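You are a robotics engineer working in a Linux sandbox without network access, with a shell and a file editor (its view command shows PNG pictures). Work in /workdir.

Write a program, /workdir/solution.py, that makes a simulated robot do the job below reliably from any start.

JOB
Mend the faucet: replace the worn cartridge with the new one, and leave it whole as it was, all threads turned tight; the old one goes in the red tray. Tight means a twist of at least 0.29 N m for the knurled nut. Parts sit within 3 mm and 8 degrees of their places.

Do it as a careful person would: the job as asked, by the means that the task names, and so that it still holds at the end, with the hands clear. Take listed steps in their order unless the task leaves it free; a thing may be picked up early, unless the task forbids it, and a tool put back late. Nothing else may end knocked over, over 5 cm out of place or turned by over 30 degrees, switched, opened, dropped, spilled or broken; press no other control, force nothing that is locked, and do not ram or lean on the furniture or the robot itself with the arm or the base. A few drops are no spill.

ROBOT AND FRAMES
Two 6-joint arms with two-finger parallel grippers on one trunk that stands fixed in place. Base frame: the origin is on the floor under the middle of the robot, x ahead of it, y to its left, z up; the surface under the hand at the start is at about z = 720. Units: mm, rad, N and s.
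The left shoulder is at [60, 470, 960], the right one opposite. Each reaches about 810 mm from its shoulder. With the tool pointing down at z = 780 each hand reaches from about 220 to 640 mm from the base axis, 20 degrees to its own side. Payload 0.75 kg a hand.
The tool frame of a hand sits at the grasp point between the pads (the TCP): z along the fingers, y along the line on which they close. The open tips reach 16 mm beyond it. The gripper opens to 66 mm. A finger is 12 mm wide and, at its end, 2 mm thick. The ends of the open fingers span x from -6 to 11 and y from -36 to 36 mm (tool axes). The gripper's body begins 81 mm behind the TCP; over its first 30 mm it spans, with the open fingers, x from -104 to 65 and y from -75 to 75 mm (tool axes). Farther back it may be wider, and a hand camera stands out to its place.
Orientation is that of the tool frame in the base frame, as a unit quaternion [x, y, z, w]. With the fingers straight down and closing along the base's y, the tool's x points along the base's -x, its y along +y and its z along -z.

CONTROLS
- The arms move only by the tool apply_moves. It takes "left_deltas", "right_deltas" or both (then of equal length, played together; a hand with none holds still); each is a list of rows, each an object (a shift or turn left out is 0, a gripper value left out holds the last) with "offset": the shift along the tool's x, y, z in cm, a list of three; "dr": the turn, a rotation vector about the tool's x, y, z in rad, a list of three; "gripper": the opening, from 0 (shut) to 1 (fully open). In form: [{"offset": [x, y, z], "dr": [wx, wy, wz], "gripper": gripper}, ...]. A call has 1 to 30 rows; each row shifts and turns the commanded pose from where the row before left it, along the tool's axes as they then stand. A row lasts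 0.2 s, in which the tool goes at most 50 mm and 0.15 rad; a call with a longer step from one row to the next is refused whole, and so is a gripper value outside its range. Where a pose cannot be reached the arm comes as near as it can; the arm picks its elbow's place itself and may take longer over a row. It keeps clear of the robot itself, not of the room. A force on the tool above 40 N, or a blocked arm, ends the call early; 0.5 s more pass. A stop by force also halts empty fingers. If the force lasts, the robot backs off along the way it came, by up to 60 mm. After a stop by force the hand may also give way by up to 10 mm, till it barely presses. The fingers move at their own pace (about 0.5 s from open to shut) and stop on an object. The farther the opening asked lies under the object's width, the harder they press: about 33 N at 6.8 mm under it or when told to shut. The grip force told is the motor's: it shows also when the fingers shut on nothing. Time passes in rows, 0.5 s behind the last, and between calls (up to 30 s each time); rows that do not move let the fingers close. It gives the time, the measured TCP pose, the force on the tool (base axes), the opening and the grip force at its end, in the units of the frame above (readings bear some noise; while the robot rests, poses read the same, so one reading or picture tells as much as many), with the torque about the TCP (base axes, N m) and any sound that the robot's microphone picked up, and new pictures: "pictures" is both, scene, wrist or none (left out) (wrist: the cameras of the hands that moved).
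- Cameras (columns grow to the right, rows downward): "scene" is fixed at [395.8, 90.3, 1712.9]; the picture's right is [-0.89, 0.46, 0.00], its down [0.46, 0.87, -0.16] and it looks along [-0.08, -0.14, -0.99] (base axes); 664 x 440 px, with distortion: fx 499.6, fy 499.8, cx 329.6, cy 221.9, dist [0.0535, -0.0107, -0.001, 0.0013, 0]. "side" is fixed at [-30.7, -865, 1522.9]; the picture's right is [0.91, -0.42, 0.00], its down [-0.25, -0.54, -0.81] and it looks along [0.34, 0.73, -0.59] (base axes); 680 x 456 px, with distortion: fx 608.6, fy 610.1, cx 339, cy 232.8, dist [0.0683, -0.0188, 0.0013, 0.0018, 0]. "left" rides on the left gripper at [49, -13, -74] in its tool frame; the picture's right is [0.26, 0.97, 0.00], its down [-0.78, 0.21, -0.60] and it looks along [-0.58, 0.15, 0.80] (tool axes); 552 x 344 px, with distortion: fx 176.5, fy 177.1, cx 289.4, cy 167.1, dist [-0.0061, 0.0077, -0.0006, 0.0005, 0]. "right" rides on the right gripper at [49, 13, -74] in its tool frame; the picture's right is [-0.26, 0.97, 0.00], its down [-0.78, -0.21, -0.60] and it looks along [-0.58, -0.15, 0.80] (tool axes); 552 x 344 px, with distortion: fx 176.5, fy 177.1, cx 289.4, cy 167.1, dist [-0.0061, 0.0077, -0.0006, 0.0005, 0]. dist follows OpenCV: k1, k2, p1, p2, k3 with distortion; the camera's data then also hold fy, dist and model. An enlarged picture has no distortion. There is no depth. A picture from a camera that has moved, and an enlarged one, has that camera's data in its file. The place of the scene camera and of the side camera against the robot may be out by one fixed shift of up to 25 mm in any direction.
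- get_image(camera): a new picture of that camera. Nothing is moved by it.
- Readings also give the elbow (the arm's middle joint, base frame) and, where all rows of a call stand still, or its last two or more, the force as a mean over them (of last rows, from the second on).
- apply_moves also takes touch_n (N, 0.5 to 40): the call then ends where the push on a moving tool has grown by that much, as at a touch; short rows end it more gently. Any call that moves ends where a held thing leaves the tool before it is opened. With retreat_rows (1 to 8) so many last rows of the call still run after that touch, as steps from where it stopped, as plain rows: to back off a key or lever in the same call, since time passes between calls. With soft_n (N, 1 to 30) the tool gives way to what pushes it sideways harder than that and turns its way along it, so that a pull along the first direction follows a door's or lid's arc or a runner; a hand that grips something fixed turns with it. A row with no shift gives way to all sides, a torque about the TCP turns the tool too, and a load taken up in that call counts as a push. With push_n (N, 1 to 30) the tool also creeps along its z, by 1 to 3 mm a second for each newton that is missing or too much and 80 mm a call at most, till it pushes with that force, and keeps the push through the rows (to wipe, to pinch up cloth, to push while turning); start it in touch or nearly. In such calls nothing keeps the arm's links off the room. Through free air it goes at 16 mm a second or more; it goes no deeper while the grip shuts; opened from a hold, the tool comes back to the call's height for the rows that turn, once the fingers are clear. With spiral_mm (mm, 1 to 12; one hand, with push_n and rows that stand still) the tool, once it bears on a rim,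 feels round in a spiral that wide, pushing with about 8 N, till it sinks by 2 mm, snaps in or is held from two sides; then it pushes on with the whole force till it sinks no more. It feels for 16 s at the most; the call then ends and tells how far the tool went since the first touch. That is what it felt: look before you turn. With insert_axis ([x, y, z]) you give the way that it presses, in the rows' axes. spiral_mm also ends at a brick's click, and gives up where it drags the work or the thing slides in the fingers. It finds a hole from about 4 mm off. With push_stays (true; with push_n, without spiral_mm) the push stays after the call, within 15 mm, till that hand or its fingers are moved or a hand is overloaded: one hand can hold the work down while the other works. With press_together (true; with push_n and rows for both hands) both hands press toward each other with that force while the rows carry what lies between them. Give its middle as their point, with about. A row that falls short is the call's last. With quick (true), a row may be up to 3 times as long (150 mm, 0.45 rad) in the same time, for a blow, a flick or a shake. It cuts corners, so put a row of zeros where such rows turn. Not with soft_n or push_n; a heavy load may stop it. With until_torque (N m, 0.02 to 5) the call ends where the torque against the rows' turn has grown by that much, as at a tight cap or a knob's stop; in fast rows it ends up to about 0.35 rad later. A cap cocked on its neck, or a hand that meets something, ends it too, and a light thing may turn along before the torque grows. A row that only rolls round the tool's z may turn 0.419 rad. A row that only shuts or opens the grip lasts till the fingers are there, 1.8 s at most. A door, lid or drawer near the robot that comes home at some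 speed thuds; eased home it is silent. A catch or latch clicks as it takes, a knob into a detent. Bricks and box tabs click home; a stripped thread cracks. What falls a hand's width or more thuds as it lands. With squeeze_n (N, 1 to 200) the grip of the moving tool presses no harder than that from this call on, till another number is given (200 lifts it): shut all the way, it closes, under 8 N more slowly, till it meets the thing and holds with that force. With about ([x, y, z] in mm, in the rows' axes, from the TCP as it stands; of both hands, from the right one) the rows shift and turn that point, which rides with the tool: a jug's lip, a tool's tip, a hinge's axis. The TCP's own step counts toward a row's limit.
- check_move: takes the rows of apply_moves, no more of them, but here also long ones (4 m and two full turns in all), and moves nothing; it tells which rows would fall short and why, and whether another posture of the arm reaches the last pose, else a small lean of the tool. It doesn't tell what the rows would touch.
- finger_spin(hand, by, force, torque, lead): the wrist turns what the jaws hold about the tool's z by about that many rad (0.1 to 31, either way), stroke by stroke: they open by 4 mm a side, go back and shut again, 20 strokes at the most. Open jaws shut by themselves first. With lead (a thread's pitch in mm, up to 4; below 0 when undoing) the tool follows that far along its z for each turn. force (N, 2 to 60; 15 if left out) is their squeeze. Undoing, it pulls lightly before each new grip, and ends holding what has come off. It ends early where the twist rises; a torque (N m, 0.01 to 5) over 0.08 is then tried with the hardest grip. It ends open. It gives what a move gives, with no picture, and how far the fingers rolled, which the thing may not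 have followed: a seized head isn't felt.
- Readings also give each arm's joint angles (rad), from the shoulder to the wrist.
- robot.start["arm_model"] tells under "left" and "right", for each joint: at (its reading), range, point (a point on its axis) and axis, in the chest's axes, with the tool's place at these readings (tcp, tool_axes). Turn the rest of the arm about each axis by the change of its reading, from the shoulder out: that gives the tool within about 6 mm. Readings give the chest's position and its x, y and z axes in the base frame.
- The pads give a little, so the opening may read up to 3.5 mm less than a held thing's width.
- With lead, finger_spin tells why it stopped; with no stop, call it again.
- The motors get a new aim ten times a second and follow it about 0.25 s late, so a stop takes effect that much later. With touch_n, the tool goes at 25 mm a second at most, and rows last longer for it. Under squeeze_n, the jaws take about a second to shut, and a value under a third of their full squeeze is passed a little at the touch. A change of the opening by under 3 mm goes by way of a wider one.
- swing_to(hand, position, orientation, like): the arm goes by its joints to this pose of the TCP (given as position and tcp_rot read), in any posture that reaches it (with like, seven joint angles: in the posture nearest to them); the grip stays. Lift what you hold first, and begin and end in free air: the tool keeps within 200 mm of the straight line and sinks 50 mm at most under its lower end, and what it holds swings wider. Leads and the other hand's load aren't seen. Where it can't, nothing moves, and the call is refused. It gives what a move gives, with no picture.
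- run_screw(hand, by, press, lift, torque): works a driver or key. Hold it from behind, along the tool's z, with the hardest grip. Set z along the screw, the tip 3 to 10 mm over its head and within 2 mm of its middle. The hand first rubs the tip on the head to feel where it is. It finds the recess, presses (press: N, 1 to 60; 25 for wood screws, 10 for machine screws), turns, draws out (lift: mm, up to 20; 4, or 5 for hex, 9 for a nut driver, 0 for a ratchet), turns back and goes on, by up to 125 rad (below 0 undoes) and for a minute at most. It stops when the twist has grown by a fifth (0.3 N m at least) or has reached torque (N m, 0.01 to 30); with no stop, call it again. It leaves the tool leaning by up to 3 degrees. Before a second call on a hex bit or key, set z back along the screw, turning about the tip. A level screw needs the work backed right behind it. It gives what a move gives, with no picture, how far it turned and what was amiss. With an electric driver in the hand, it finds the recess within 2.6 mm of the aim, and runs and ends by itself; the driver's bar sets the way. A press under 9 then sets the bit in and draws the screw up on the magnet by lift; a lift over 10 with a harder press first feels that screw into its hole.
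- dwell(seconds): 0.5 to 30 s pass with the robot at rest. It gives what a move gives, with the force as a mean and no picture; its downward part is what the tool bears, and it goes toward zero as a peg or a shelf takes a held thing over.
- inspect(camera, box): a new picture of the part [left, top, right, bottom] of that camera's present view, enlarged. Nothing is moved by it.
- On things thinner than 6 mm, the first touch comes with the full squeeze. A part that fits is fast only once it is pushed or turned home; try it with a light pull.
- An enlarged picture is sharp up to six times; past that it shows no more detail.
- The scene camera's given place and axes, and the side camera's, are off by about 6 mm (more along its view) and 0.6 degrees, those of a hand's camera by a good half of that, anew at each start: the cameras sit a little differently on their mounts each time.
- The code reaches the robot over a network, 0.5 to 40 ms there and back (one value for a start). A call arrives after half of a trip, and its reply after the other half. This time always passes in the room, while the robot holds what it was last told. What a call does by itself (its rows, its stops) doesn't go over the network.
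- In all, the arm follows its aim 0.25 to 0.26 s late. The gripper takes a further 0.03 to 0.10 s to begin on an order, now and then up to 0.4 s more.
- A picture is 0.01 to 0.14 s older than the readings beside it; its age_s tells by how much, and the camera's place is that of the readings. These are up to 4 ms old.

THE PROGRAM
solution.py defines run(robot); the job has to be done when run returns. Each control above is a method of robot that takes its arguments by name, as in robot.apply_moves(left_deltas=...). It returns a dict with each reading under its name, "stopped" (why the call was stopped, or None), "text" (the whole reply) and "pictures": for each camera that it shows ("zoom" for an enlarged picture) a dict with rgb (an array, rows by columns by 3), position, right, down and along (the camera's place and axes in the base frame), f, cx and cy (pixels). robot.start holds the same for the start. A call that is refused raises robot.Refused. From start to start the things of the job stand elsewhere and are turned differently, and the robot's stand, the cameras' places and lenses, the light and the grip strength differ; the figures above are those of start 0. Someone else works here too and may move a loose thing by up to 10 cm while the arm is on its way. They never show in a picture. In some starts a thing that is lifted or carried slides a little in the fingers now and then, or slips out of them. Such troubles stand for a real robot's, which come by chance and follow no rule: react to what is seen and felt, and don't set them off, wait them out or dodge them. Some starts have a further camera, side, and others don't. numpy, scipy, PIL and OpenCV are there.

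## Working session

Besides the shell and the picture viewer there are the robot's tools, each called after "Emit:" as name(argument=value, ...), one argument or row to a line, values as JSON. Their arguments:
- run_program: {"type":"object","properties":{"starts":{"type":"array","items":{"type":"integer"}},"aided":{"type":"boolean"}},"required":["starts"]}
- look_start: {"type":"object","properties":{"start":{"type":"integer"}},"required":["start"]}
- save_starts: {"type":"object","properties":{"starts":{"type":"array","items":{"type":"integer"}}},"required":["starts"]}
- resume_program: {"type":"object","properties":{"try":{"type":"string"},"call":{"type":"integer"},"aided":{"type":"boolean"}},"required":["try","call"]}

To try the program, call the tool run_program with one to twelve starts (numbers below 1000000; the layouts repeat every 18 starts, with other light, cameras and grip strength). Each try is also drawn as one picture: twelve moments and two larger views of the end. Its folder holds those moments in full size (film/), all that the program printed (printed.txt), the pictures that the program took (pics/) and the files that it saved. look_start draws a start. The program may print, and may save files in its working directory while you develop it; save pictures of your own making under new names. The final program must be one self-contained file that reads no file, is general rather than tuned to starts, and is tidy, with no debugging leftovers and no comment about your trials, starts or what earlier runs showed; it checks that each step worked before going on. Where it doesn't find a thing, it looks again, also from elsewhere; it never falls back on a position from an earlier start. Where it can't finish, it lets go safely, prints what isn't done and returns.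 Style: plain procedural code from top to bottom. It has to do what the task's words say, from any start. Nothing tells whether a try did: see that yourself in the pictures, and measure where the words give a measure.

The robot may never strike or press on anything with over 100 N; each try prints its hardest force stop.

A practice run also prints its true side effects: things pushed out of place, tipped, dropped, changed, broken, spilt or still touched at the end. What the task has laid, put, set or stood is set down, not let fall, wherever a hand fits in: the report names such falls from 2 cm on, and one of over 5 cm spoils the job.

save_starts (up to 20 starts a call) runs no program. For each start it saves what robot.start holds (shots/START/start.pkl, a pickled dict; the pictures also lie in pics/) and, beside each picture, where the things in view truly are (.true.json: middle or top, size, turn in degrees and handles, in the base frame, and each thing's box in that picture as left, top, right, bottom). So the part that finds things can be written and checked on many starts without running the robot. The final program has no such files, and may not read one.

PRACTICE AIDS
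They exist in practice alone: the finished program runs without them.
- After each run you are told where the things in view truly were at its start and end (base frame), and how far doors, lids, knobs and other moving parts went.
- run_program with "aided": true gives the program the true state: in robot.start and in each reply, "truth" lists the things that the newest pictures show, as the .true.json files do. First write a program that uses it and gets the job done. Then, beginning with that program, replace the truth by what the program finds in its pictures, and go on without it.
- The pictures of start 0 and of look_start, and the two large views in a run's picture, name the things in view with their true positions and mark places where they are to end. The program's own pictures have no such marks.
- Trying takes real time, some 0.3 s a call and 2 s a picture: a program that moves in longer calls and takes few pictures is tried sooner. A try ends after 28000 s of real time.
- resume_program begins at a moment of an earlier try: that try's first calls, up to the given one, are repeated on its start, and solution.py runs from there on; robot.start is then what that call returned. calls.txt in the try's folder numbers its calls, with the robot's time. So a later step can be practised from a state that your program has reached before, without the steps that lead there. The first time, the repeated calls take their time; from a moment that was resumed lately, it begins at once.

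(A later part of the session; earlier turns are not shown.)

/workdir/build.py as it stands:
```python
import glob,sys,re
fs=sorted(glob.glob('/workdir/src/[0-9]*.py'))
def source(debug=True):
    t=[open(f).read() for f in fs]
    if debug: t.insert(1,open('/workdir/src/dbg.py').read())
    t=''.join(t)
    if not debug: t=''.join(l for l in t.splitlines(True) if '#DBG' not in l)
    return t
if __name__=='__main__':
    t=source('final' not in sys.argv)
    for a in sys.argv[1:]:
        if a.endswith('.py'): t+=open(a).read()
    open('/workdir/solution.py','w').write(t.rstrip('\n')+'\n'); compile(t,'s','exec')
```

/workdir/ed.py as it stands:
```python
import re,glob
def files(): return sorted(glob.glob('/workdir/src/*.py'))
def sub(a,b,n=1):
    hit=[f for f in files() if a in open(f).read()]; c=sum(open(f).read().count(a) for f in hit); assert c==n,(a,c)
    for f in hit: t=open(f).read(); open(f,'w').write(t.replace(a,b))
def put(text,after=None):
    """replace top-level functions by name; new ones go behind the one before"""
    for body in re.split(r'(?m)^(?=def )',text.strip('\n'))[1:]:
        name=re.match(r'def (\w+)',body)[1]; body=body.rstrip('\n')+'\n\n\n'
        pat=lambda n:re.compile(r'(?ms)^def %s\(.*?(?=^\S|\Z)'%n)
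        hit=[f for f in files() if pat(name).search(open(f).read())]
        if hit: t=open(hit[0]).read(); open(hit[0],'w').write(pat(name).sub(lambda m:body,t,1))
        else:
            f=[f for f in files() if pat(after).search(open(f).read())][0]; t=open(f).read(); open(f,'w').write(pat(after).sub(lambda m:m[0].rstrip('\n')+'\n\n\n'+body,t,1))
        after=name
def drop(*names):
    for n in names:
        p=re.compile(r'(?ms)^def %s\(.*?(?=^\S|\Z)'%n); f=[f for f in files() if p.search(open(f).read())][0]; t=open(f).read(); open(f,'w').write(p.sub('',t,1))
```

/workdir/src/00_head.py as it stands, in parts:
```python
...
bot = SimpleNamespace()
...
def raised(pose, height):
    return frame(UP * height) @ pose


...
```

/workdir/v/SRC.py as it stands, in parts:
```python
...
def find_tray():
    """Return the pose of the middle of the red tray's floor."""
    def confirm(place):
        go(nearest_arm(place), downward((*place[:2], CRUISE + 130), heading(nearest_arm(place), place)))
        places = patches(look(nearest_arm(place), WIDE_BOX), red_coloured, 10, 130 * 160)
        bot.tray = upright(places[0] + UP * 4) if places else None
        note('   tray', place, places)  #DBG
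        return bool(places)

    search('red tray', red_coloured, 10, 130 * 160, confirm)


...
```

```bash
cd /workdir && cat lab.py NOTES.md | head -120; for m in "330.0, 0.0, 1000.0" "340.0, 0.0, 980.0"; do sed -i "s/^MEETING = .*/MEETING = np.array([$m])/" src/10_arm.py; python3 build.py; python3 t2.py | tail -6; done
```

```text
from dev import *
import build
exec(compile(build.source(),'SRC','exec'))
open('/workdir/v/SRC.py','w').write(build.source())
def setup(s):
    st=s if isinstance(s,dict) else pickle.load(open(f'/workdir/shots/{s}/start.pkl','rb'))
    bot.reply=st; bot.sounds=""; bot.arms=[make_arm(n) for n in('left','right')]; take_readings(st)
    for a in bot.arms: a.mount=a.nominal=inverse(chain(a,a.joints)[0])@camera_pose(st['pictures'][a.name])
    return {a.name:a for a in bot.arms}
def viewof(p,a,w=66):
    a.joints=solve(a,camera_pose(p)@inverse(a.nominal)); a.width=w; tool=tool_pose(a)
    return SimpleNamespace(image=np.asarray(p['rgb'],np.float32),focal=p['f'],arm=a,joints=a.joints,centre=np.array([p['cx'],p['cy']]),tool=tool,pose=tool@a.mount,screens=[(fingers(w,1.2),tool)],maps=None)
def overlay(v,items,scale=2,gamma=.7,crop=False):
    im=cv2.resize((255*(v.image[:,:,::-1]/255)**gamma).astype(np.uint8),None,fx=scale,fy=scale,interpolation=cv2.INTER_CUBIC)
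    A=[]
    for it in items:
        if isinstance(it,tuple): e=outline(v,it[0],it[1]); pose=it[1]; hits=np.zeros(len(e.points))-1
        elif it.quality==0: continue
        else: e,pose,hits=it.edge,it.pose,it.hits
        U=(project(v,carry(pose,e.points))+.5)*scale-.5; A+=list(U)
        for u,h in zip(U,hits): cv2.circle(im,tuple((u*8).round().astype(int)),9,(255,255,0) if h<0 else (0,255,0) if h>.5 else (0,0,255),-1,cv2.LINE_AA,3)
    if crop and A:
        a=np.maximum(np.min(A,0)-20,0).astype(int); b=(np.max(A,0)+20).astype(int); im=im[a[1]:b[1],a[0]:b[0]]
    return im
def hulldist(v,shape,pose,owners,targets):
    out=np.zeros(len(owners))
    for i in np.unique(owners):
        px=project(v,carry(pose,shape[i].corners)).clip(-2000,2500); loop=cv2.convexHull(px.astype(np.float32),returnPoints=False)[:,0]
        a=px[loop]; d=np.roll(a,-1,0)-a; ok=length(d)>.02; n=unit(d)[:,::-1]*[1,-1]; k=owners==i
        out[k]=(targets[k]@n[ok].T-(a*n).sum(1)[ok]).max(1)
    return out
def calibrate(groups,P,sig,reaches,verbose=True):
    """groups: list of dict(x=6vec, doubt, obs=[(view, shapefn(P), base, screensfn or None)]); P dict"""
    K=list(sig); P0=dict(P); ex=lambda x:frame(x[:3],turn(x[3:]))
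    for reach in reaches:
        H=np.diag([1/sig[k]**2 for k in K]); b=H@np.array([P0[k]-P[k] for k in K]); back=[]; cache={}
        def S(fn,k):
            if (fn,k) not in cache: cache[fn,k]=fn({**P,k:P[k]+sig[k]*.01} if k else P)
            return cache[fn,k]
        for g in groups:
            Js=[];rs=[]; g['res']=[]
            for v,fn,base in g['obs']:
                sh=S(fn,None); pose=base@ex(g['x']); e=outline(v,sh,pose,g.get('screens',())); t,st=find_edges(v,e,pose,reach)
                r=hulldist(v,sh,pose,e.owners,t); w=np.sqrt(st/(1+(r/(.3*reach))**2))
                J=[(hulldist(v,sh,base@ex(g['x']+d),e.owners,t)-r)/d.sum() for d in np.diag([.01]*3+[1e-4]*3)]
                for k in K:
                    s2=S(fn,k); ch=np.isin(e.owners,[i for i in range(len(sh)) if not np.array_equal(sh[i].corners,s2[i].corners)]); c=np.zeros(len(r))
                    if ch.any(): c[ch]=(hulldist(v,s2,pose,e.owners[ch],t[ch])-r[ch])/(sig[k]*.01)
                    J.append(c)
                Js.append(np.array(J).T*w[:,None]); rs.append(r*w); hits=np.minimum(1,2*st)*np.exp(-.5*r**2)
                g['res'].append(SimpleNamespace(pose=pose,edge=e,hits=hits,quality=hits.mean(),miss=r,strength=st))
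            J=np.concatenate(Js); r=np.concatenate(rs); A=J[:,:6];B=J[:,6:]; W=np.diag(1/np.array(g['doubt'],float)**2)
            Ai=np.linalg.inv(A.T@A+W); C=A.T@B; ga=-A.T@r-W@g['x']
            H+=B.T@B-C.T@Ai@C; b+=-B.T@r-C.T@Ai@ga; back.append((Ai,C,ga))
        d=np.linalg.solve(H,b)
        for g,(Ai,C,ga) in zip(groups,back): g['x']=g['x']+Ai@(ga-C@d)
        for k,x in zip(K,d): P[k]+=x
        if verbose: print(reach,round(np.mean([r.quality for g in groups for r in g['res']]),3),end=' | ',flush=True)
    sd=np.sqrt(np.diag(np.linalg.inv(H))); print('\n',', '.join(f'{k}={P[k]:.2f}({s:.2f})' for k,s in zip(K,sd))); return P

def views(d):
    A=setup(kept(d+'/start.pkl')[0][0]); make_things(); V={}
    for n,png,f,h,w,truth,stack in kept(d+'/views.pkl'):
        V[n]=(png,f,h,w,truth,stack)
    def get(n):
        png,f,h,w,truth,stack=V[n]; A[h].width=w
        return SimpleNamespace(image=cv2.imdecode(png,1).astype(np.float32),arm=A[h],truth=truth,stack=stack,**f)
    return V,get
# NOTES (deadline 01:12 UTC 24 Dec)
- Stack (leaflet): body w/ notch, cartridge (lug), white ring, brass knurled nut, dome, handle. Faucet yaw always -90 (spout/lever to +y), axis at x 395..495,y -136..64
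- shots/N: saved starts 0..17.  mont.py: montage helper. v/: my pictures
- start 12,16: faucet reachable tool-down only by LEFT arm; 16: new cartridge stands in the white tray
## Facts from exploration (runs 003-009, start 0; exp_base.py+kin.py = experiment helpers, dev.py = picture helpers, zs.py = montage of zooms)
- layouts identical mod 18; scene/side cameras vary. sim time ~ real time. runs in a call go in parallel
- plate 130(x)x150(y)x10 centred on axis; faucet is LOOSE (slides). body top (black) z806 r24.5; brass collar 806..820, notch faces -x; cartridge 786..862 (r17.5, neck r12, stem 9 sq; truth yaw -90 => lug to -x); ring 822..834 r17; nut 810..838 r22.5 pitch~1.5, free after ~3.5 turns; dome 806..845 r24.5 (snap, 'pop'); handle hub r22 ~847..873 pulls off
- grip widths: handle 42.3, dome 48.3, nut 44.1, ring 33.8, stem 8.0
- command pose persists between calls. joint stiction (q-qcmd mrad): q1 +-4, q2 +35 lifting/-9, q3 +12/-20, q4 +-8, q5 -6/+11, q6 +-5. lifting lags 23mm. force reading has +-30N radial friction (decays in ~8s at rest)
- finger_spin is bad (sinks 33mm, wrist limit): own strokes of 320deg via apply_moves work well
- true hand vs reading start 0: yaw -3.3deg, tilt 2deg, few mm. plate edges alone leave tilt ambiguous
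handle right 3 0.0 giver [0.76 0.38 2.01 2.17 1.08 0.08] [-0.5  -0.    0.87] taker [(array([ 0.77,  0.38,  1.98,  2.17,  1.07, -1.48]), array([-0.87,  0.  , -0.5 ])), (array([0.77, 0.38, 2.  , 2.19, 1.07, 1.64]), array([ 0.87, -0.  ,  0.5 ]))]
handle left 3 0.0 giver [0.75 0.38 2.01 2.17 1.08 0.08] [-0.5   0.    0.87] taker [(array([0.77, 0.38, 2.  , 2.19, 1.07, 1.64]), array([0.87, 0.  , 0.5 ])), (array([ 0.77,  0.38,  1.98,  2.17,  1.07, -1.48]), array([-0.87, -0.  , -0.5 ]))]
nut right 0 0.3 giver [0.76 0.38 2.   2.17 1.08 0.08] [-0.5  -0.    0.87] taker [(array([ 0.76,  0.38,  1.98,  2.17,  1.07, -1.48]), array([-0.87,  0.  , -0.5 ])), (array([0.77, 0.38, 2.  , 2.19, 1.07, 1.64]), array([ 0.87, -0.  ,  0.5 ]))]
nut left 0 0.4 giver [0.76 0.38 2.   2.17 1.08 0.08] [-0.5   0.    0.87] taker [(array([0.77, 0.38, 2.  , 2.19, 1.07, 1.64]), array([0.87, 0.  , 0.5 ])), (array([ 0.76,  0.38,  1.98,  2.17,  1.07, -1.48]), array([-0.87, -0.  , -0.5 ]))]
new cartridge right 0 0.2 giver [ 1.04  0.72  0.64  0.    1.78 -0.53] [-0. -1.  0.] taker [(array([0.68, 0.31, 2.13, 2.12, 1.15, 2.16]), array([ 1., -0.,  0.])), (array([ 0.67,  0.32,  2.11,  2.11,  1.15, -0.97]), array([-1.,  0.,  0.]))]
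new cartridge left 0 0.2 giver [ 1.04  0.72  0.65  0.    1.77 -0.53] [0. 1. 0.] taker [(array([ 0.67,  0.32,  2.11,  2.11,  1.15, -0.97]), array([-1.,  0.,  0.])), (array([ 0.68,  0.31,  2.12,  2.12,  1.15, -4.12]), array([1., 0., 0.]))]
handle right 3 0.0 giver [0.74 0.45 1.98 2.17 1.12 0.05] [-0.5  -0.    0.87] taker [(array([ 0.75,  0.45,  1.96,  2.17,  1.1 , -1.51]), array([-0.87,  0.  , -0.5 ])), (array([0.75, 0.45, 1.97, 2.19, 1.1 , 1.61]), array([ 0.87, -0.  ,  0.5 ]))]
handle left 3 0.0 giver [0.74 0.45 1.98 2.17 1.12 0.05] [-0.5   0.    0.87] taker [(array([0.76, 0.45, 1.97, 2.19, 1.1 , 1.61]), array([0.87, 0.  , 0.5 ])), (array([ 0.75,  0.45,  1.96,  2.17,  1.1 , -1.51]), array([-0.87, -0.  , -0.5 ]))]
nut right 0 0.4 giver [0.74 0.45 1.97 2.18 1.11 0.05] [-0.5  -0.    0.87] taker [(array([ 0.75,  0.45,  1.96,  2.17,  1.1 , -1.51]), array([-0.87,  0.  , -0.5 ])), (array([0.75, 0.45, 1.98, 2.19, 1.1 , 1.61]), array([ 0.87, -0.  ,  0.5 ]))]
nut left 0 0.4 giver [0.74 0.45 1.98 2.18 1.11 0.05] [-0.5   0.    0.87] taker [(array([0.75, 0.45, 1.97, 2.19, 1.1 , 1.61]), array([0.87, 0.  , 0.5 ])), (array([ 0.75,  0.45,  1.96,  2.17,  1.1 , -1.51]), array([-0.87, -0.  , -0.5 ]))]
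new cartridge right 0 0.2 giver [ 1.03  0.73  0.69  0.    1.72 -0.54] [-0. -1.  0.] taker [(array([0.66, 0.38, 2.1 , 2.12, 1.19, 2.12]), array([ 1., -0.,  0.])), (array([ 0.65,  0.39,  2.08,  2.11,  1.19, -1.01]), array([-1.,  0.,  0.]))]
new cartridge left 0 0.2 giver [ 1.03  0.73  0.7   0.    1.72 -0.54] [0. 1. 0.] taker [(array([ 0.65,  0.39,  2.08,  2.11,  1.19, -1.01]), array([-1.,  0.,  0.])), (array([ 0.66,  0.38,  2.1 ,  2.12,  1.19, -4.16]), array([1., 0., 0.]))]
```

```bash
cd /workdir && sed -i "s/^MEETING = .*/MEETING = np.array([340.0, 0.0, 1010.0])/" src/10_arm.py; python3 build.py; rm -rf old/src4; cp -r src old/src4
```

```text
(no output)
```

Emit:
run_program(
  starts=[54,66,70,65],
  aided=true,
)

```text
start 54: the program crashed; ended at 503 s after 413 calls; force stops 0; side effects: none; picture: runs/026_start54/film.png
truly, at the start (base frame, mm): new cartridge middle [328.0, -149.0, 758.0], turned -115.0 degrees; faucet handle middle [445.0, -52.0, 862.0], turned -90.0 degrees; dome cover middle [445.0, -86.0, 826.0], turned -90.0 degrees; scrap top [351.0, 254.0, 724.0], turned -74.0 degrees; spare faucet middle [445.0, -30.0, 770.0], turned -90.0 degrees; red tray middle [351.0, 254.0, 728.0], turned -74.0 degrees; white tray middle [371.0, -336.0, 728.0], turned -87.0 degrees; faucet leaflet middle [693.0, -21.0, 853.0], turned -79.0 degrees
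truly, at the end (base frame, mm): new cartridge middle [328.0, -149.0, 758.0], turned -115.0 degrees; pressure ring middle [284.0, -222.0, 726.0], turned -87.0 degrees; faucet handle middle [525.0, -437.0, 737.0], turned -89.0 degrees; dome cover middle [416.0, -494.0, 739.0], turned -140.0 degrees; worn cartridge middle [443.0, -86.0, 824.0], turned -89.0 degrees; scrap top [351.0, 254.0, 724.0], turned -74.0 degrees; spare faucet middle [445.0, -30.0, 770.0], turned -90.0 degrees; faucet leaflet middle [693.0, -21.0, 853.0], turned -79.0 degrees; white tray middle [371.0, -336.0, 728.0], turned -87.0 degrees; red tray middle [351.0, 254.0, 728.0], turned -74.0 degrees; side rail middle [440.0, 561.0, 742.0], turned 0.0 degrees
truly, parts that move: green welcome box left inner wall turns from 90 (shut) to 0 (open) degrees: 0 at the start, 0 to 0 on the way, 0 at the end; green welcome box left lid wing turns from 90 (shut) to 0 (open) degrees: 0 at the start, 0 to 0 on the way, 0 at the end; green welcome box left wall top turns from 90 (shut) to 0 (open) degrees: 0 at the start, 0 to 0 on the way, 0 at the end; green welcome box left back ear turns from 90 (shut) to 0 (open) degrees: 0 at the start, 0 to 0 on the way, 0 at the end; green welcome box left outer wall turns from 90 (shut) to 0 (open) degrees: -0 at the start, -0 to -0 on the way, -0 at the end; green welcome box left front ear turns from 90 (shut) to 0 (open) degrees: -0 at the start, -0 to -0 on the way, -0 at the end; green welcome box back wall turns from 90 (shut) to 0 (open) degrees: -0 at the start, -0 to -0 on the way, -0 at the end; green welcome box front wall turns from 90 (shut) to 0 (open) degrees: 0 at the start, 0 to 0 on the way, 0 at the end
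Traceback (most recent call last):
  File "solution.py", line 1603, in run
    while steps and persist(*steps[0][:2]):
                    ~~~~~~~^^^^^^^^^^^^^^^
  File "solution.py", line 1578, in persist
    step(*arguments)
    ~~~~^^^^^^^^^^^^
  File "solution.py", line 1538, in discard
    fetch(arm, part, [])
    ~~~~~^^^^^^^^^^^^^^^
  File "solution.py", line 1363, in fetch
    pick_up(mover, part, choose_hold(mover, part, [raised(bot.faucet.pose, part.rim + 20)] * on_top)[1])
                                                  ~~~~~~~~~~~~~~~~~~~~~~~~~~~~~~~~~~~~~~~~~^~~~~~~~
TypeError: can't multiply sequence by non-int of type 'numpy.bool'

start 66: the program ran to its end; ended at 1127 s after 955 calls; force stops 0; side effects: none; picture: runs/026_start66/film.png
truly, at the start (base frame, mm): new cartridge middle [293.0, -103.0, 758.0], turned 161.0 degrees; faucet handle middle [445.0, 98.0, 862.0], turned -90.0 degrees; dome cover middle [445.0, 64.0, 826.0], turned -90.0 degrees; scrap top [486.0, 369.0, 724.0], turned -86.0 degrees; spare faucet middle [445.0, 120.0, 770.0], turned -90.0 degrees; white tray middle [472.0, -179.0, 728.0], turned -87.0 degrees; red tray middle [486.0, 369.0, 728.0], turned -86.0 degrees
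truly, at the end (base frame, mm): new cartridge middle [443.0, 64.0, 824.0], turned -90.0 degrees; faucet handle middle [445.0, 98.0, 862.0], turned -90.0 degrees; dome cover middle [445.0, 64.0, 826.0], turned -92.0 degrees; worn cartridge middle [485.0, 367.0, 762.0], turned -91.0 degrees; scrap top [486.0, 369.0, 724.0], turned -86.0 degrees; red tray middle [486.0, 369.0, 728.0], turned -86.0 degrees; tea packet middle [430.0, -490.0, 731.0], turned -82.0 degrees; white tray middle [472.0, -179.0, 728.0], turned -87.0 degrees; spare faucet middle [445.0, 119.0, 770.0], turned -90.0 degrees; green welcome box left inner wall middle [326.0, -587.0, 721.0], turned to 0.0 degrees (shut 90.0, open 0.0); chocolate packet middle [540.0, -510.0, 728.0], turned -95.0 degrees; green welcome box left wall top middle [326.0, -619.0, 721.0], turned to 0.0 degrees (shut 90.0, open 0.0)
truly, parts that move: green welcome box left inner wall turns from 90 (shut) to 0 (open) degrees: 0 at the start, 0 to 0 on the way, 0 at the end; green welcome box left wall top turns from 90 (shut) to 0 (open) degrees: 0 at the start, 0 to 0 on the way, 0 at the end
The nut holds against 0.66 N m.
The faucet is mended and the worn cartridge is in the red tray.

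start 70: the program crashed; ended at 588 s after 488 calls; force stops 0; side effects: none; picture: runs/026_start70/film.png
truly, at the start (base frame, mm): new cartridge middle [450.0, -254.0, 762.0], turned -77.0 degrees; faucet handle middle [445.0, 48.0, 862.0], turned -90.0 degrees; dome cover middle [445.0, 14.0, 826.0], turned -90.0 degrees; scrap top [311.0, 306.0, 724.0], turned -96.0 degrees; spare faucet middle [445.0, 70.0, 770.0], turned -90.0 degrees; white tray middle [451.0, -254.0, 728.0], turned -77.0 degrees; red tray middle [311.0, 306.0, 728.0], turned -96.0 degrees; faucet leaflet middle [666.0, -18.0, 853.0], turned -93.0 degrees
truly, at the end (base frame, mm): new cartridge middle [450.0, -254.0, 762.0], turned -77.0 degrees; pressure ring middle [350.0, 165.0, 726.0], turned -81.0 degrees; faucet handle middle [499.0, 343.0, 737.0], turned -89.0 degrees; dome cover middle [295.0, 117.0, 739.0], turned -95.0 degrees; worn cartridge middle [311.0, 303.0, 762.0], turned -90.0 degrees; scrap top [311.0, 305.0, 724.0], turned -96.0 degrees; white tray middle [451.0, -254.0, 728.0], turned -77.0 degrees; spare faucet middle [445.0, 70.0, 770.0], turned -90.0 degrees; faucet leaflet middle [666.0, -18.0, 853.0], turned -93.0 degrees; tea packet middle [430.0, -540.0, 731.0], turned -82.0 degrees; red tray middle [311.0, 305.0, 728.0], turned -96.0 degrees; chocolate packet middle [540.0, -560.0, 728.0], turned -95.0 degrees; green welcome box left inner wall middle [326.0, -637.0, 721.0], turned to 0.0 degrees (shut 90.0, open 0.0)
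truly, parts that move: green welcome box left inner wall turns from 90 (shut) to 0 (open) degrees: 0 at the start, 0 to 0 on the way, 0 at the end
Traceback (most recent call last):
  File "solution.py", line 1603, in run
    while steps and persist(*steps[0][:2]):
                    ~~~~~~~^^^^^^^^^^^^^^^
  File "solution.py", line 1578, in persist
    step(*arguments)
    ~~~~^^^^^^^^^^^^
  File "solution.py", line 1501, in put_on
    fetch(arm, part, [raised(bot.faucet.pose, part.rim + 20)])
    ~~~~~^^^^^^^^^^^^^^^^^^^^^^^^^^^^^^^^^^^^^^^^^^^^^^^^^^^^^
  File "solution.py", line 1363, in fetch
    pick_up(mover, part, choose_hold(mover, part, [raised(bot.faucet.pose, part.rim + 20)] * on_top)[1])
                                                  ~~~~~~~~~~~~~~~~~~~~~~~~~~~~~~~~~~~~~~~~~^~~~~~~~
TypeError: can't multiply sequence by non-int of type 'numpy.bool'

start 65: the program crashed; ended at 489 s after 399 calls; force stops 0; side effects: none; picture: runs/026_start65/film.png
truly, at the start (base frame, mm): new cartridge middle [556.0, -274.0, 758.0], turned 89.0 degrees; faucet handle middle [495.0, -52.0, 862.0], turned -90.0 degrees; dome cover middle [495.0, -86.0, 826.0], turned -90.0 degrees; scrap top [517.0, 275.0, 724.0], turned -84.0 degrees; spare faucet middle [495.0, -30.0, 770.0], turned -90.0 degrees; red tray middle [517.0, 275.0, 728.0], turned -84.0 degrees; white tray middle [402.0, -369.0, 728.0], turned -80.0 degrees
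truly, at the end (base frame, mm): new cartridge middle [556.0, -274.0, 758.0], turned 89.0 degrees; pressure ring middle [412.0, -534.0, 726.0], turned -146.0 degrees; faucet handle middle [320.0, -106.0, 737.0], turned -90.0 degrees; knurled nut middle [531.0, -502.0, 734.0], turned -74.0 degrees; dome cover middle [380.0, -222.0, 739.0], turned -94.0 degrees; worn cartridge middle [493.0, -86.0, 824.0], turned -91.0 degrees; scrap top [517.0, 275.0, 724.0], turned -84.0 degrees; spare faucet middle [495.0, -31.0, 770.0], turned -90.0 degrees; faucet leaflet middle [765.0, 20.0, 853.0], turned -82.0 degrees; white tray middle [402.0, -369.0, 728.0], turned -80.0 degrees; red tray middle [517.0, 275.0, 728.0], turned -84.0 degrees; side rail middle [490.0, 561.0, 742.0], turned 0.0 degrees
truly, parts that move: green welcome box left inner wall turns from 90 (shut) to 0 (open) degrees: 0 at the start, 0 to 0 on the way, 0 at the end; green welcome box left wall top turns from 90 (shut) to 0 (open) degrees: 0 at the start, 0 to 0 on the way, 0 at the end; green welcome box left back ear turns from 90 (shut) to 0 (open) degrees: 0 at the start, 0 to 0 on the way, 0 at the end; green welcome box left lid wing turns from 90 (shut) to 0 (open) degrees: 0 at the start, 0 to 0 on the way, 0 at the end; green welcome box left outer wall turns from 90 (shut) to 0 (open) degrees: -0 at the start, -0 to -0 on the way, -0 at the end; green welcome box left front ear turns from 90 (shut) to 0 (open) degrees: -0 at the start, -0 to -0 on the way, -0 at the end; green welcome box lid turns from 90 (shut) to 0 (open) degrees: -0 at the start, -0 to -0 on the way, -0 at the end
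Traceback (most recent call last):
  File "solution.py", line 1603, in run
    while steps and persist(*steps[0][:2]):
                    ~~~~~~~^^^^^^^^^^^^^^^
  File "solution.py", line 1578, in persist
    step(*arguments)
    ~~~~^^^^^^^^^^^^
  File "solution.py", line 1538, in discard
    fetch(arm, part, [])
    ~~~~~^^^^^^^^^^^^^^^
  File "solution.py", line 1363, in fetch
    pick_up(mover, part, choose_hold(mover, part, [raised(bot.faucet.pose, part.rim + 20)] * on_top)[1])
                                                  ~~~~~~~~~~~~~~~~~~~~~~~~~~~~~~~~~~~~~~~~~^~~~~~~~
TypeError: can't multiply sequence by non-int of type 'numpy.bool'
```

```bash
cd /workdir && python3 - <<'E'
from ed import *
sub("[raised(bot.faucet.pose, part.rim + 20)] * on_top)[1])","[raised(bot.faucet.pose, part.rim + 20)] if on_top else [])[1])")
sub('''"""Return the pose of the middle of the red tray's floor."""''','''"""Renew the pose of the middle of the red tray's floor."""''')
E
python3 build.py; for s in 66 54 70 65; do echo "--- $s"; grep -E '^==|MISHAP|hold cost|feel|pressed|tray' runs/026_start$s/log.txt | cut -c1-110 | tr -s ' ' | paste -sd'|' | cut -c1-3500; done
```

```text
--- 66
== find handle 147.7| hold cost 0.0|== pick_up left handle 152.5 [2.5 0.0 22.0 0.0 0.0 90.0]|== put_down left handle 190.6 [304.0 183.0 720.0 0.0 0.0 0.4]|== find dome 220.7| hold cost 0.0|== pick_up left dome 225.4 [2.5 0.0 29.0 0.0 0.0 -0.0]|== put_down left dome 275.1 [313.0 348.0 720.0 0.0 0.0 0.5]|== find nut 304.7| hold cost 0.0|== pick_up left nut 309.4 [2.5 0.0 23.0 0.0 0.0 -0.0]|== put_down left nut 415.2 [331.0 468.0 720.0 0.0 0.0 0.2]|== find ring 444.1| hold cost 0.0|== pick_up left ring 448.8 [2.5 0.0 19.0 0.0 0.0 -0.0]|== put_down left ring 494.4 [355.0 270.0 720.0 0.0 0.0 0.4]| tray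 [485.8 372.0 720.0] [array([485.55, 373.56, 720. ])]|== find worn cartridge 524.3|== find worn cartridge 530.9| hold cost 0.0|== pick_up left worn cartridge 535.7 [2.5 0.0 73.0 0.0 0.0 -0.0]| over tray 253 1.0|== put_down left worn cartridge 572.2 [485.6 373.6 724.0 0.0 0.0 -0.0]| tray [486.0 371.1 720.0] [array([485.89, 373.53, 720. ])]|== find worn cartridge 605.1|== find new cartridge 618.4| hold cost 16.0|== pick_up left new cartridge 628.7 [20.7 0.0 70.4 -15.8 0.0 -0.0]|== lower left new cartridge 658.5| pressed [0.2 0.8 64.9 0.6 -0.9 0.2]|== find ring 710.8| hold cost 7.0|== pick_up left ring 717.9 [3.4 0.0 18.9 -7.0 0.0 -0.0]|== lower left ring 738.6| pressed [0.9 -0.4 101.1 0.4 -0.5 -46.7]|== find nut 779.6| hold cost 0.0|== pick_up left nut 787.3 [2.5 0.0 23.0 0.0 0.0 -0.0]|== lower left nut 808.7| feel 3 [0.6 -1.1 99.4 -0.0 0.1 -46.2]| pressed [0.3 0.8 93.6 0.5 -0.3 -46.2]|== tighten 849.2|== find dome 951.3| hold cost 0.0|== pick_up left dome 958.8 [2.5 0.0 29.0 0.0 0.0 -0.0]|== lower left dome 983.1| pressed [0.6 1.1 85.4 0.5 -0.9 -45.8]|== find handle 1039.3| hold cost 0.0|== pick_up left handle 1046.6 [2.5 0.0 22.0 0.0 0.0 90.0]|== lower left handle 1069.3| pressed [1.1 -0.1 124.1 0.5 -0.7 0.1]| tray [485.8 372.1 720.0] [array([486.02, 373.55, 720. ])]|== find worn cartridge 1116.8
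--- 54
== find handle 114.6| hold cost 0.0|== pick_up right handle 119.6 [2.5 0.0 22.0 0.0 0.0 90.0]|== put_down right handle 160.0 [529.0 -465.0 720.0 0.0 0.0 0.4]|== find dome 189.0| hold cost 0.0|== pick_up right dome 194.3 [2.5 0.0 29.0 0.0 0.0 -0.0]|== put_down right dome 241.2 [421.0 -489.0 720.0 0.0 0.0 0.4]|== find nut 271.5| hold cost 0.0|== pick_up right nut 276.4 [2.5 0.0 23.0 0.0 0.0 -0.0]|== put_down right nut 385.3 [322.0 -537.0 720.0 0.0 0.0 -0.5]|== find ring 415.6| hold cost 0.0|== pick_up right ring 420.6 [2.5 0.0 19.0 0.0 0.0 -0.0]|== put_down right ring 463.2 [286.0 -219.0 720.0 0.0 0.0 0.1]| tray [345.2 256.9 720.0] [array([345.89, 258.16, 720. ])]|== find worn cartridge 491.7|== find worn cartridge 498.3| hold cost 70.68
--- 70
== find handle 112.5| hold cost 14.0|== pick_up left handle 117.3 [-0.8 -0.0 21.6 13.9 0.0 90.0]|== put_down left handle 155.8 [499.0 306.0 720.0 0.0 0.0 0.0]|== find dome 186.4| hold cost 11.0|== pick_up left dome 191.3 [7.0 0.0 28.6 -10.9 0.0 -0.0]|== put_down left dome 235.9 [295.0 114.0 720.0 0.0 0.0 0.0]|== find nut 264.2| hold cost 10.0|== pick_up left nut 269.0 [5.5 0.0 22.7 -9.9 0.0 -0.0]|== put_down left nut 378.7 [517.0 465.0 720.0 0.0 0.0 -0.3]|== find ring 408.1| hold cost 10.0|== pick_up left ring 412.9 [3.7 0.0 18.9 -9.9 0.0 -0.0]|== put_down left ring 452.0 [352.0 162.0 720.0 0.0 0.0 -0.0]| tray [311.6 299.5 720.0] [array([311.5, 300. , 720. ])]|== find worn cartridge 481.7|== find worn cartridge 488.4| hold cost 17.0|== pick_up left worn cartridge 493.1 [21.8 0.0 70.1 -16.8 0.0 -0.0]| over tray 317 1.0|== put_down left worn cartridge 531.7 [311.5 300.0 724.0 0.0 0.0 -0.0]| tray [311.8 299.2 720.0] [array([311.85, 300.13, 720. ])]|== find worn cartridge 563.8|== find new cartridge 577.8| hold cost 205.61
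--- 65
== find handle 113.3| hold cost 9.0|== pick_up right handle 118.2 [4.6 0.0 21.8 -9.0 0.0 90.0]|== put_down right handle 152.7 [316.0 -138.0 720.0 0.0 0.0 0.6]|== find dome 180.6| hold cost 5.08|== pick_up right dome 185.6 [4.6 0.0 28.9 -5.0 0.0 -0.0]|== put_down right dome 228.9 [376.0 -222.0 720.0 0.0 0.0 0.7]|== find nut 257.5| hold cost 4.0|== pick_up right nut 262.4 [3.7 0.0 23.0 -4.0 0.0 -0.0]|== put_down right nut 365.9 [529.0 -501.0 720.0 0.0 0.0 0.4]|== find ring 397.0| hold cost 4.26|== pick_up right ring 401.9 [3.0 0.0 19.0 -4.0 0.0 -0.0]|== put_down right ring 445.1 [409.0 -534.0 720.0 0.0 0.0 0.5]| tray [515.2 279.8 720.0] [array([513.34, 277.43, 720. ])]|== find worn cartridge 474.9|== find worn cartridge 484.5| hold cost 105.18
```

Emit:
run_program(
  starts=[54,70,65,55,56,62],
  aided=true,
)

```text
start 54: the program ran to its end; ended at 1239 s after 1048 calls; force stops 0; side effects: none; picture: runs/027_start54/film.png
truly, at the start (base frame, mm): new cartridge middle [328.0, -149.0, 758.0], turned -115.0 degrees; faucet handle middle [445.0, -52.0, 862.0], turned -90.0 degrees; dome cover middle [445.0, -86.0, 826.0], turned -90.0 degrees; scrap top [351.0, 254.0, 724.0], turned -74.0 degrees; spare faucet middle [445.0, -30.0, 770.0], turned -90.0 degrees; red tray middle [351.0, 254.0, 728.0], turned -74.0 degrees; white tray middle [371.0, -336.0, 728.0], turned -87.0 degrees; faucet leaflet middle [693.0, -21.0, 853.0], turned -79.0 degrees
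truly, at the end (base frame, mm): new cartridge middle [444.0, -86.0, 824.0], turned -92.0 degrees; faucet handle middle [445.0, -52.0, 863.0], turned -91.0 degrees; dome cover middle [445.0, -86.0, 826.0], turned -93.0 degrees; worn cartridge middle [348.0, 252.0, 762.0], turned -90.0 degrees; scrap top [351.0, 254.0, 724.0], turned -74.0 degrees; red tray middle [351.0, 254.0, 728.0], turned -74.0 degrees; white tray middle [371.0, -336.0, 728.0], turned -87.0 degrees; side rail middle [440.0, 561.0, 742.0], turned 0.0 degrees; spare faucet middle [445.0, -31.0, 770.0], turned -90.0 degrees
truly, parts that move: green welcome box left inner wall turns from 90 (shut) to 0 (open) degrees: 0 at the start, 0 to 0 on the way, 0 at the end; green welcome box left lid wing turns from 90 (shut) to 0 (open) degrees: 0 at the start, 0 to 0 on the way, 0 at the end; green welcome box left wall top turns from 90 (shut) to 0 (open) degrees: 0 at the start, 0 to 0 on the way, 0 at the end; green welcome box left back ear turns from 90 (shut) to 0 (open) degrees: 0 at the start, 0 to 0 on the way, 0 at the end; green welcome box left outer wall turns from 90 (shut) to 0 (open) degrees: -0 at the start, -0 to -0 on the way, -0 at the end; green welcome box left front ear turns from 90 (shut) to 0 (open) degrees: -0 at the start, -0 to -0 on the way, -0 at the end; green welcome box back wall turns from 90 (shut) to 0 (open) degrees: -0 at the start, -0 to -0 on the way, -0 at the end; green welcome box front wall turns from 90 (shut) to 0 (open) degrees: 0 at the start, 0 to 0 on the way, 0 at the end
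Setback: the nut is no longer where it was.
The nut holds against 0.54 N m.
The faucet is mended and the worn cartridge is in the red tray.

start 70: the program ran to its end; ended at 1176 s after 1015 calls; force stops 2, the hardest at 40 N; side effects: none; picture: runs/027_start70/film.png
truly, at the start (base frame, mm): new cartridge middle [450.0, -254.0, 762.0], turned -77.0 degrees; faucet handle middle [445.0, 48.0, 862.0], turned -90.0 degrees; dome cover middle [445.0, 14.0, 826.0], turned -90.0 degrees; scrap top [311.0, 306.0, 724.0], turned -96.0 degrees; spare faucet middle [445.0, 70.0, 770.0], turned -90.0 degrees; white tray middle [451.0, -254.0, 728.0], turned -77.0 degrees; red tray middle [311.0, 306.0, 728.0], turned -96.0 degrees; faucet leaflet middle [666.0, -18.0, 853.0], turned -93.0 degrees
truly, at the end (base frame, mm): new cartridge middle [443.0, 14.0, 824.0], turned -91.0 degrees; faucet handle middle [444.0, 48.0, 863.0], turned -89.0 degrees; dome cover middle [445.0, 14.0, 826.0], turned -55.0 degrees; worn cartridge middle [309.0, 304.0, 762.0], turned -90.0 degrees; scrap top [311.0, 306.0, 724.0], turned -96.0 degrees; red tray middle [311.0, 306.0, 728.0], turned -96.0 degrees; white tray middle [452.0, -254.0, 728.0], turned -77.0 degrees; tea packet middle [430.0, -540.0, 731.0], turned -82.0 degrees; spare faucet middle [445.0, 70.0, 770.0], turned -90.0 degrees
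truly, parts that move: green welcome box left inner wall turns from 90 (shut) to 0 (open) degrees: 0 at the start, 0 to 0 on the way, 0 at the end; green welcome box left wall top turns from 90 (shut) to 0 (open) degrees: 0 at the start, 0 to 0 on the way, 0 at the end
The nut holds against 0.58 N m.
The faucet is mended and the worn cartridge is in the red tray.

start 65: the program ran to its end; ended at 1189 s after 1008 calls; force stops 0; side effects: none; picture: runs/027_start65/film.png
truly, at the start (base frame, mm): new cartridge middle [556.0, -274.0, 758.0], turned 89.0 degrees; faucet handle middle [495.0, -52.0, 862.0], turned -90.0 degrees; dome cover middle [495.0, -86.0, 826.0], turned -90.0 degrees; scrap top [517.0, 275.0, 724.0], turned -84.0 degrees; spare faucet middle [495.0, -30.0, 770.0], turned -90.0 degrees; red tray middle [517.0, 275.0, 728.0], turned -84.0 degrees; white tray middle [402.0, -369.0, 728.0], turned -80.0 degrees
truly, at the end (base frame, mm): new cartridge middle [493.0, -86.0, 824.0], turned -90.0 degrees; faucet handle middle [495.0, -52.0, 862.0], turned -90.0 degrees; dome cover middle [495.0, -86.0, 826.0], turned -91.0 degrees; worn cartridge middle [517.0, 276.0, 762.0], turned -91.0 degrees; scrap top [517.0, 275.0, 724.0], turned -84.0 degrees; white tray middle [402.0, -369.0, 728.0], turned -80.0 degrees; red tray middle [517.0, 275.0, 728.0], turned -84.0 degrees; side rail middle [490.0, 561.0, 742.0], turned 0.0 degrees; spare faucet middle [495.0, -31.0, 770.0], turned -90.0 degrees
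truly, parts that move: green welcome box left inner wall turns from 90 (shut) to 0 (open) degrees: 0 at the start, 0 to 0 on the way, 0 at the end; green welcome box left wall top turns from 90 (shut) to 0 (open) degrees: 0 at the start, 0 to 0 on the way, 0 at the end; green welcome box left back ear turns from 90 (shut) to 0 (open) degrees: 0 at the start, 0 to 0 on the way, 0 at the end; green welcome box left lid wing turns from 90 (shut) to 0 (open) degrees: 0 at the start, 0 to 0 on the way, 0 at the end; green welcome box left outer wall turns from 90 (shut) to 0 (open) degrees: -0 at the start, -0 to -0 on the way, -0 at the end; green welcome box left front ear turns from 90 (shut) to 0 (open) degrees: -0 at the start, -0 to -0 on the way, -0 at the end; green welcome box lid turns from 90 (shut) to 0 (open) degrees: -0 at the start, -0 to -0 on the way, -0 at the end
The nut holds against 0.51 N m.
The faucet is mended and the worn cartridge is in the red tray.

start 55: the program ran to its end; ended at 1227 s after 1032 calls; force stops 0; side effects: none; picture: runs/027_start55/film.png
truly, at the start (base frame, mm): new cartridge middle [285.0, -169.0, 758.0], turned 55.0 degrees; faucet handle middle [445.0, -2.0, 862.0], turned -90.0 degrees; dome cover middle [445.0, -36.0, 826.0], turned -90.0 degrees; scrap top [348.0, 283.0, 724.0], turned -117.0 degrees; spare faucet middle [445.0, 20.0, 770.0], turned -90.0 degrees; red tray middle [348.0, 283.0, 728.0], turned -117.0 degrees; white tray middle [549.0, -262.0, 728.0], turned -79.0 degrees
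truly, at the end (base frame, mm): new cartridge middle [444.0, -36.0, 824.0], turned -91.0 degrees; faucet handle middle [446.0, -2.0, 862.0], turned -91.0 degrees; dome cover middle [445.0, -36.0, 826.0], turned -88.0 degrees; worn cartridge middle [346.0, 281.0, 762.0], turned -90.0 degrees; scrap top [349.0, 283.0, 724.0], turned -117.0 degrees; red tray middle [349.0, 283.0, 728.0], turned -117.0 degrees; white tray middle [549.0, -262.0, 728.0], turned -79.0 degrees; tea packet middle [430.0, -590.0, 731.0], turned -82.0 degrees; side rail middle [440.0, 611.0, 742.0], turned 0.0 degrees
truly, parts that move: green welcome box left inner wall turns from 90 (shut) to 0 (open) degrees: 0 at the start, 0 to 0 on the way, 0 at the end; green welcome box left wall top turns from 90 (shut) to 0 (open) degrees: 0 at the start, 0 to 0 on the way, 0 at the end; green welcome box left back ear turns from 90 (shut) to 0 (open) degrees: 0 at the start, 0 to 0 on the way, 0 at the end; green welcome box left outer wall turns from 90 (shut) to 0 (open) degrees: -0 at the start, -0 to -0 on the way, -0 at the end; green welcome box left lid wing turns from 90 (shut) to 0 (open) degrees: 0 at the start, 0 to 0 on the way, 0 at the end; green welcome box left front ear turns from 90 (shut) to 0 (open) degrees: -0 at the start, -0 to -0 on the way, -0 at the end
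Setback: the worn cartridge slipped out of the fingers.
The nut holds against 0.59 N m.
The faucet is mended and the worn cartridge is in the red tray.

start 56: the program ran to its end; ended at 1193 s after 1039 calls; force stops 0; side effects: none; picture: runs/027_start56/film.png
truly, at the start (base frame, mm): new cartridge middle [513.0, -166.0, 758.0], turned -83.0 degrees; faucet handle middle [395.0, -2.0, 862.0], turned -90.0 degrees; dome cover middle [395.0, -36.0, 826.0], turned -90.0 degrees; scrap top [483.0, 345.0, 724.0], turned -52.0 degrees; spare faucet middle [395.0, 20.0, 770.0], turned -90.0 degrees; white tray middle [333.0, -288.0, 728.0], turned -73.0 degrees; faucet leaflet middle [700.0, -40.0, 853.0], turned -85.0 degrees
truly, at the end (base frame, mm): new cartridge middle [394.0, -36.0, 824.0], turned -89.0 degrees; faucet handle middle [395.0, -2.0, 862.0], turned -89.0 degrees; dome cover middle [395.0, -36.0, 826.0], turned -56.0 degrees; worn cartridge middle [482.0, 344.0, 762.0], turned -91.0 degrees; scrap top [483.0, 345.0, 724.0], turned -52.0 degrees; white tray middle [333.0, -288.0, 728.0], turned -73.0 degrees; red tray middle [483.0, 345.0, 728.0], turned -52.0 degrees; tea packet middle [380.0, -590.0, 731.0], turned -82.0 degrees; side rail middle [390.0, 611.0, 742.0], turned 0.0 degrees
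truly, parts that move: green welcome box left inner wall turns from 90 (shut) to 0 (open) degrees: 0 at the start, 0 to 0 on the way, 0 at the end; green welcome box left lid wing turns from 90 (shut) to 0 (open) degrees: 0 at the start, 0 to 0 on the way, 0 at the end; green welcome box left back ear turns from 90 (shut) to 0 (open) degrees: 0 at the start, 0 to 0 on the way, 0 at the end; green welcome box left wall top turns from 90 (shut) to 0 (open) degrees: 0 at the start, 0 to 0 on the way, 0 at the end; green welcome box left outer wall turns from 90 (shut) to 0 (open) degrees: -0 at the start, -0 to -0 on the way, -0 at the end; green welcome box left front ear turns from 90 (shut) to 0 (open) degrees: -0 at the start, -0 to -0 on the way, -0 at the end; green welcome box back wall turns from 90 (shut) to 0 (open) degrees: -0 at the start, -0 to -0 on the way, -0 at the end
Setback: the ring is no longer where it was.
The nut holds against 0.61 N m.
The faucet is mended and the worn cartridge is in the red tray.

start 62: the program ran to its end; ended at 1165 s after 1016 calls; force stops 0; side effects: none; picture: runs/027_start62/film.png
truly, at the start (base frame, mm): new cartridge middle [287.0, -191.0, 758.0], turned -69.0 degrees; faucet handle middle [395.0, -102.0, 862.0], turned -90.0 degrees; dome cover middle [395.0, -136.0, 826.0], turned -90.0 degrees; scrap top [326.0, 256.0, 724.0], turned -110.0 degrees; spare faucet middle [395.0, -80.0, 770.0], turned -90.0 degrees; red tray middle [326.0, 256.0, 728.0], turned -110.0 degrees; white tray middle [360.0, -346.0, 728.0], turned -59.0 degrees
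truly, at the end (base frame, mm): new cartridge middle [394.0, -136.0, 824.0], turned -91.0 degrees; faucet handle middle [396.0, -102.0, 862.0], turned -91.0 degrees; dome cover middle [395.0, -136.0, 826.0], turned -91.0 degrees; worn cartridge middle [321.0, 258.0, 762.0], turned -90.0 degrees; scrap top [326.0, 255.0, 724.0], turned -110.0 degrees; red tray middle [326.0, 255.0, 728.0], turned -110.0 degrees; white tray middle [360.0, -346.0, 728.0], turned -59.0 degrees; side rail middle [390.0, 511.0, 742.0], turned 0.0 degrees; spare faucet middle [395.0, -81.0, 770.0], turned -90.0 degrees; side rail middle [390.0, 565.0, 742.0], turned 0.0 degrees; rail board middle [390.0, 600.0, 734.0], turned -90.0 degrees
truly, parts that move: green welcome box left inner wall turns from 90 (shut) to 0 (open) degrees: 0 at the start, 0 to 0 on the way, 0 at the end; green welcome box left wall top turns from 90 (shut) to 0 (open) degrees: 0 at the start, 0 to 0 on the way, 0 at the end; green welcome box left back ear turns from 90 (shut) to 0 (open) degrees: 0 at the start, 0 to 0 on the way, 0 at the end; green welcome box left lid wing turns from 90 (shut) to 0 (open) degrees: 0 at the start, 0 to 0 on the way, 0 at the end; green welcome box left outer wall turns from 90 (shut) to 0 (open) degrees: -0 at the start, -0 to -0 on the way, -0 at the end; green welcome box left front ear turns from 90 (shut) to 0 (open) degrees: -0 at the start, -0 to -0 on the way, -0 at the end; green welcome box tuck flap turns from 90 (shut) to 0 (open) degrees: -0 at the start, -0 to -0 on the way, -0 at the end
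The nut holds against 0.54 N m.
The faucet is mended and the worn cartridge is in the red tray.
```

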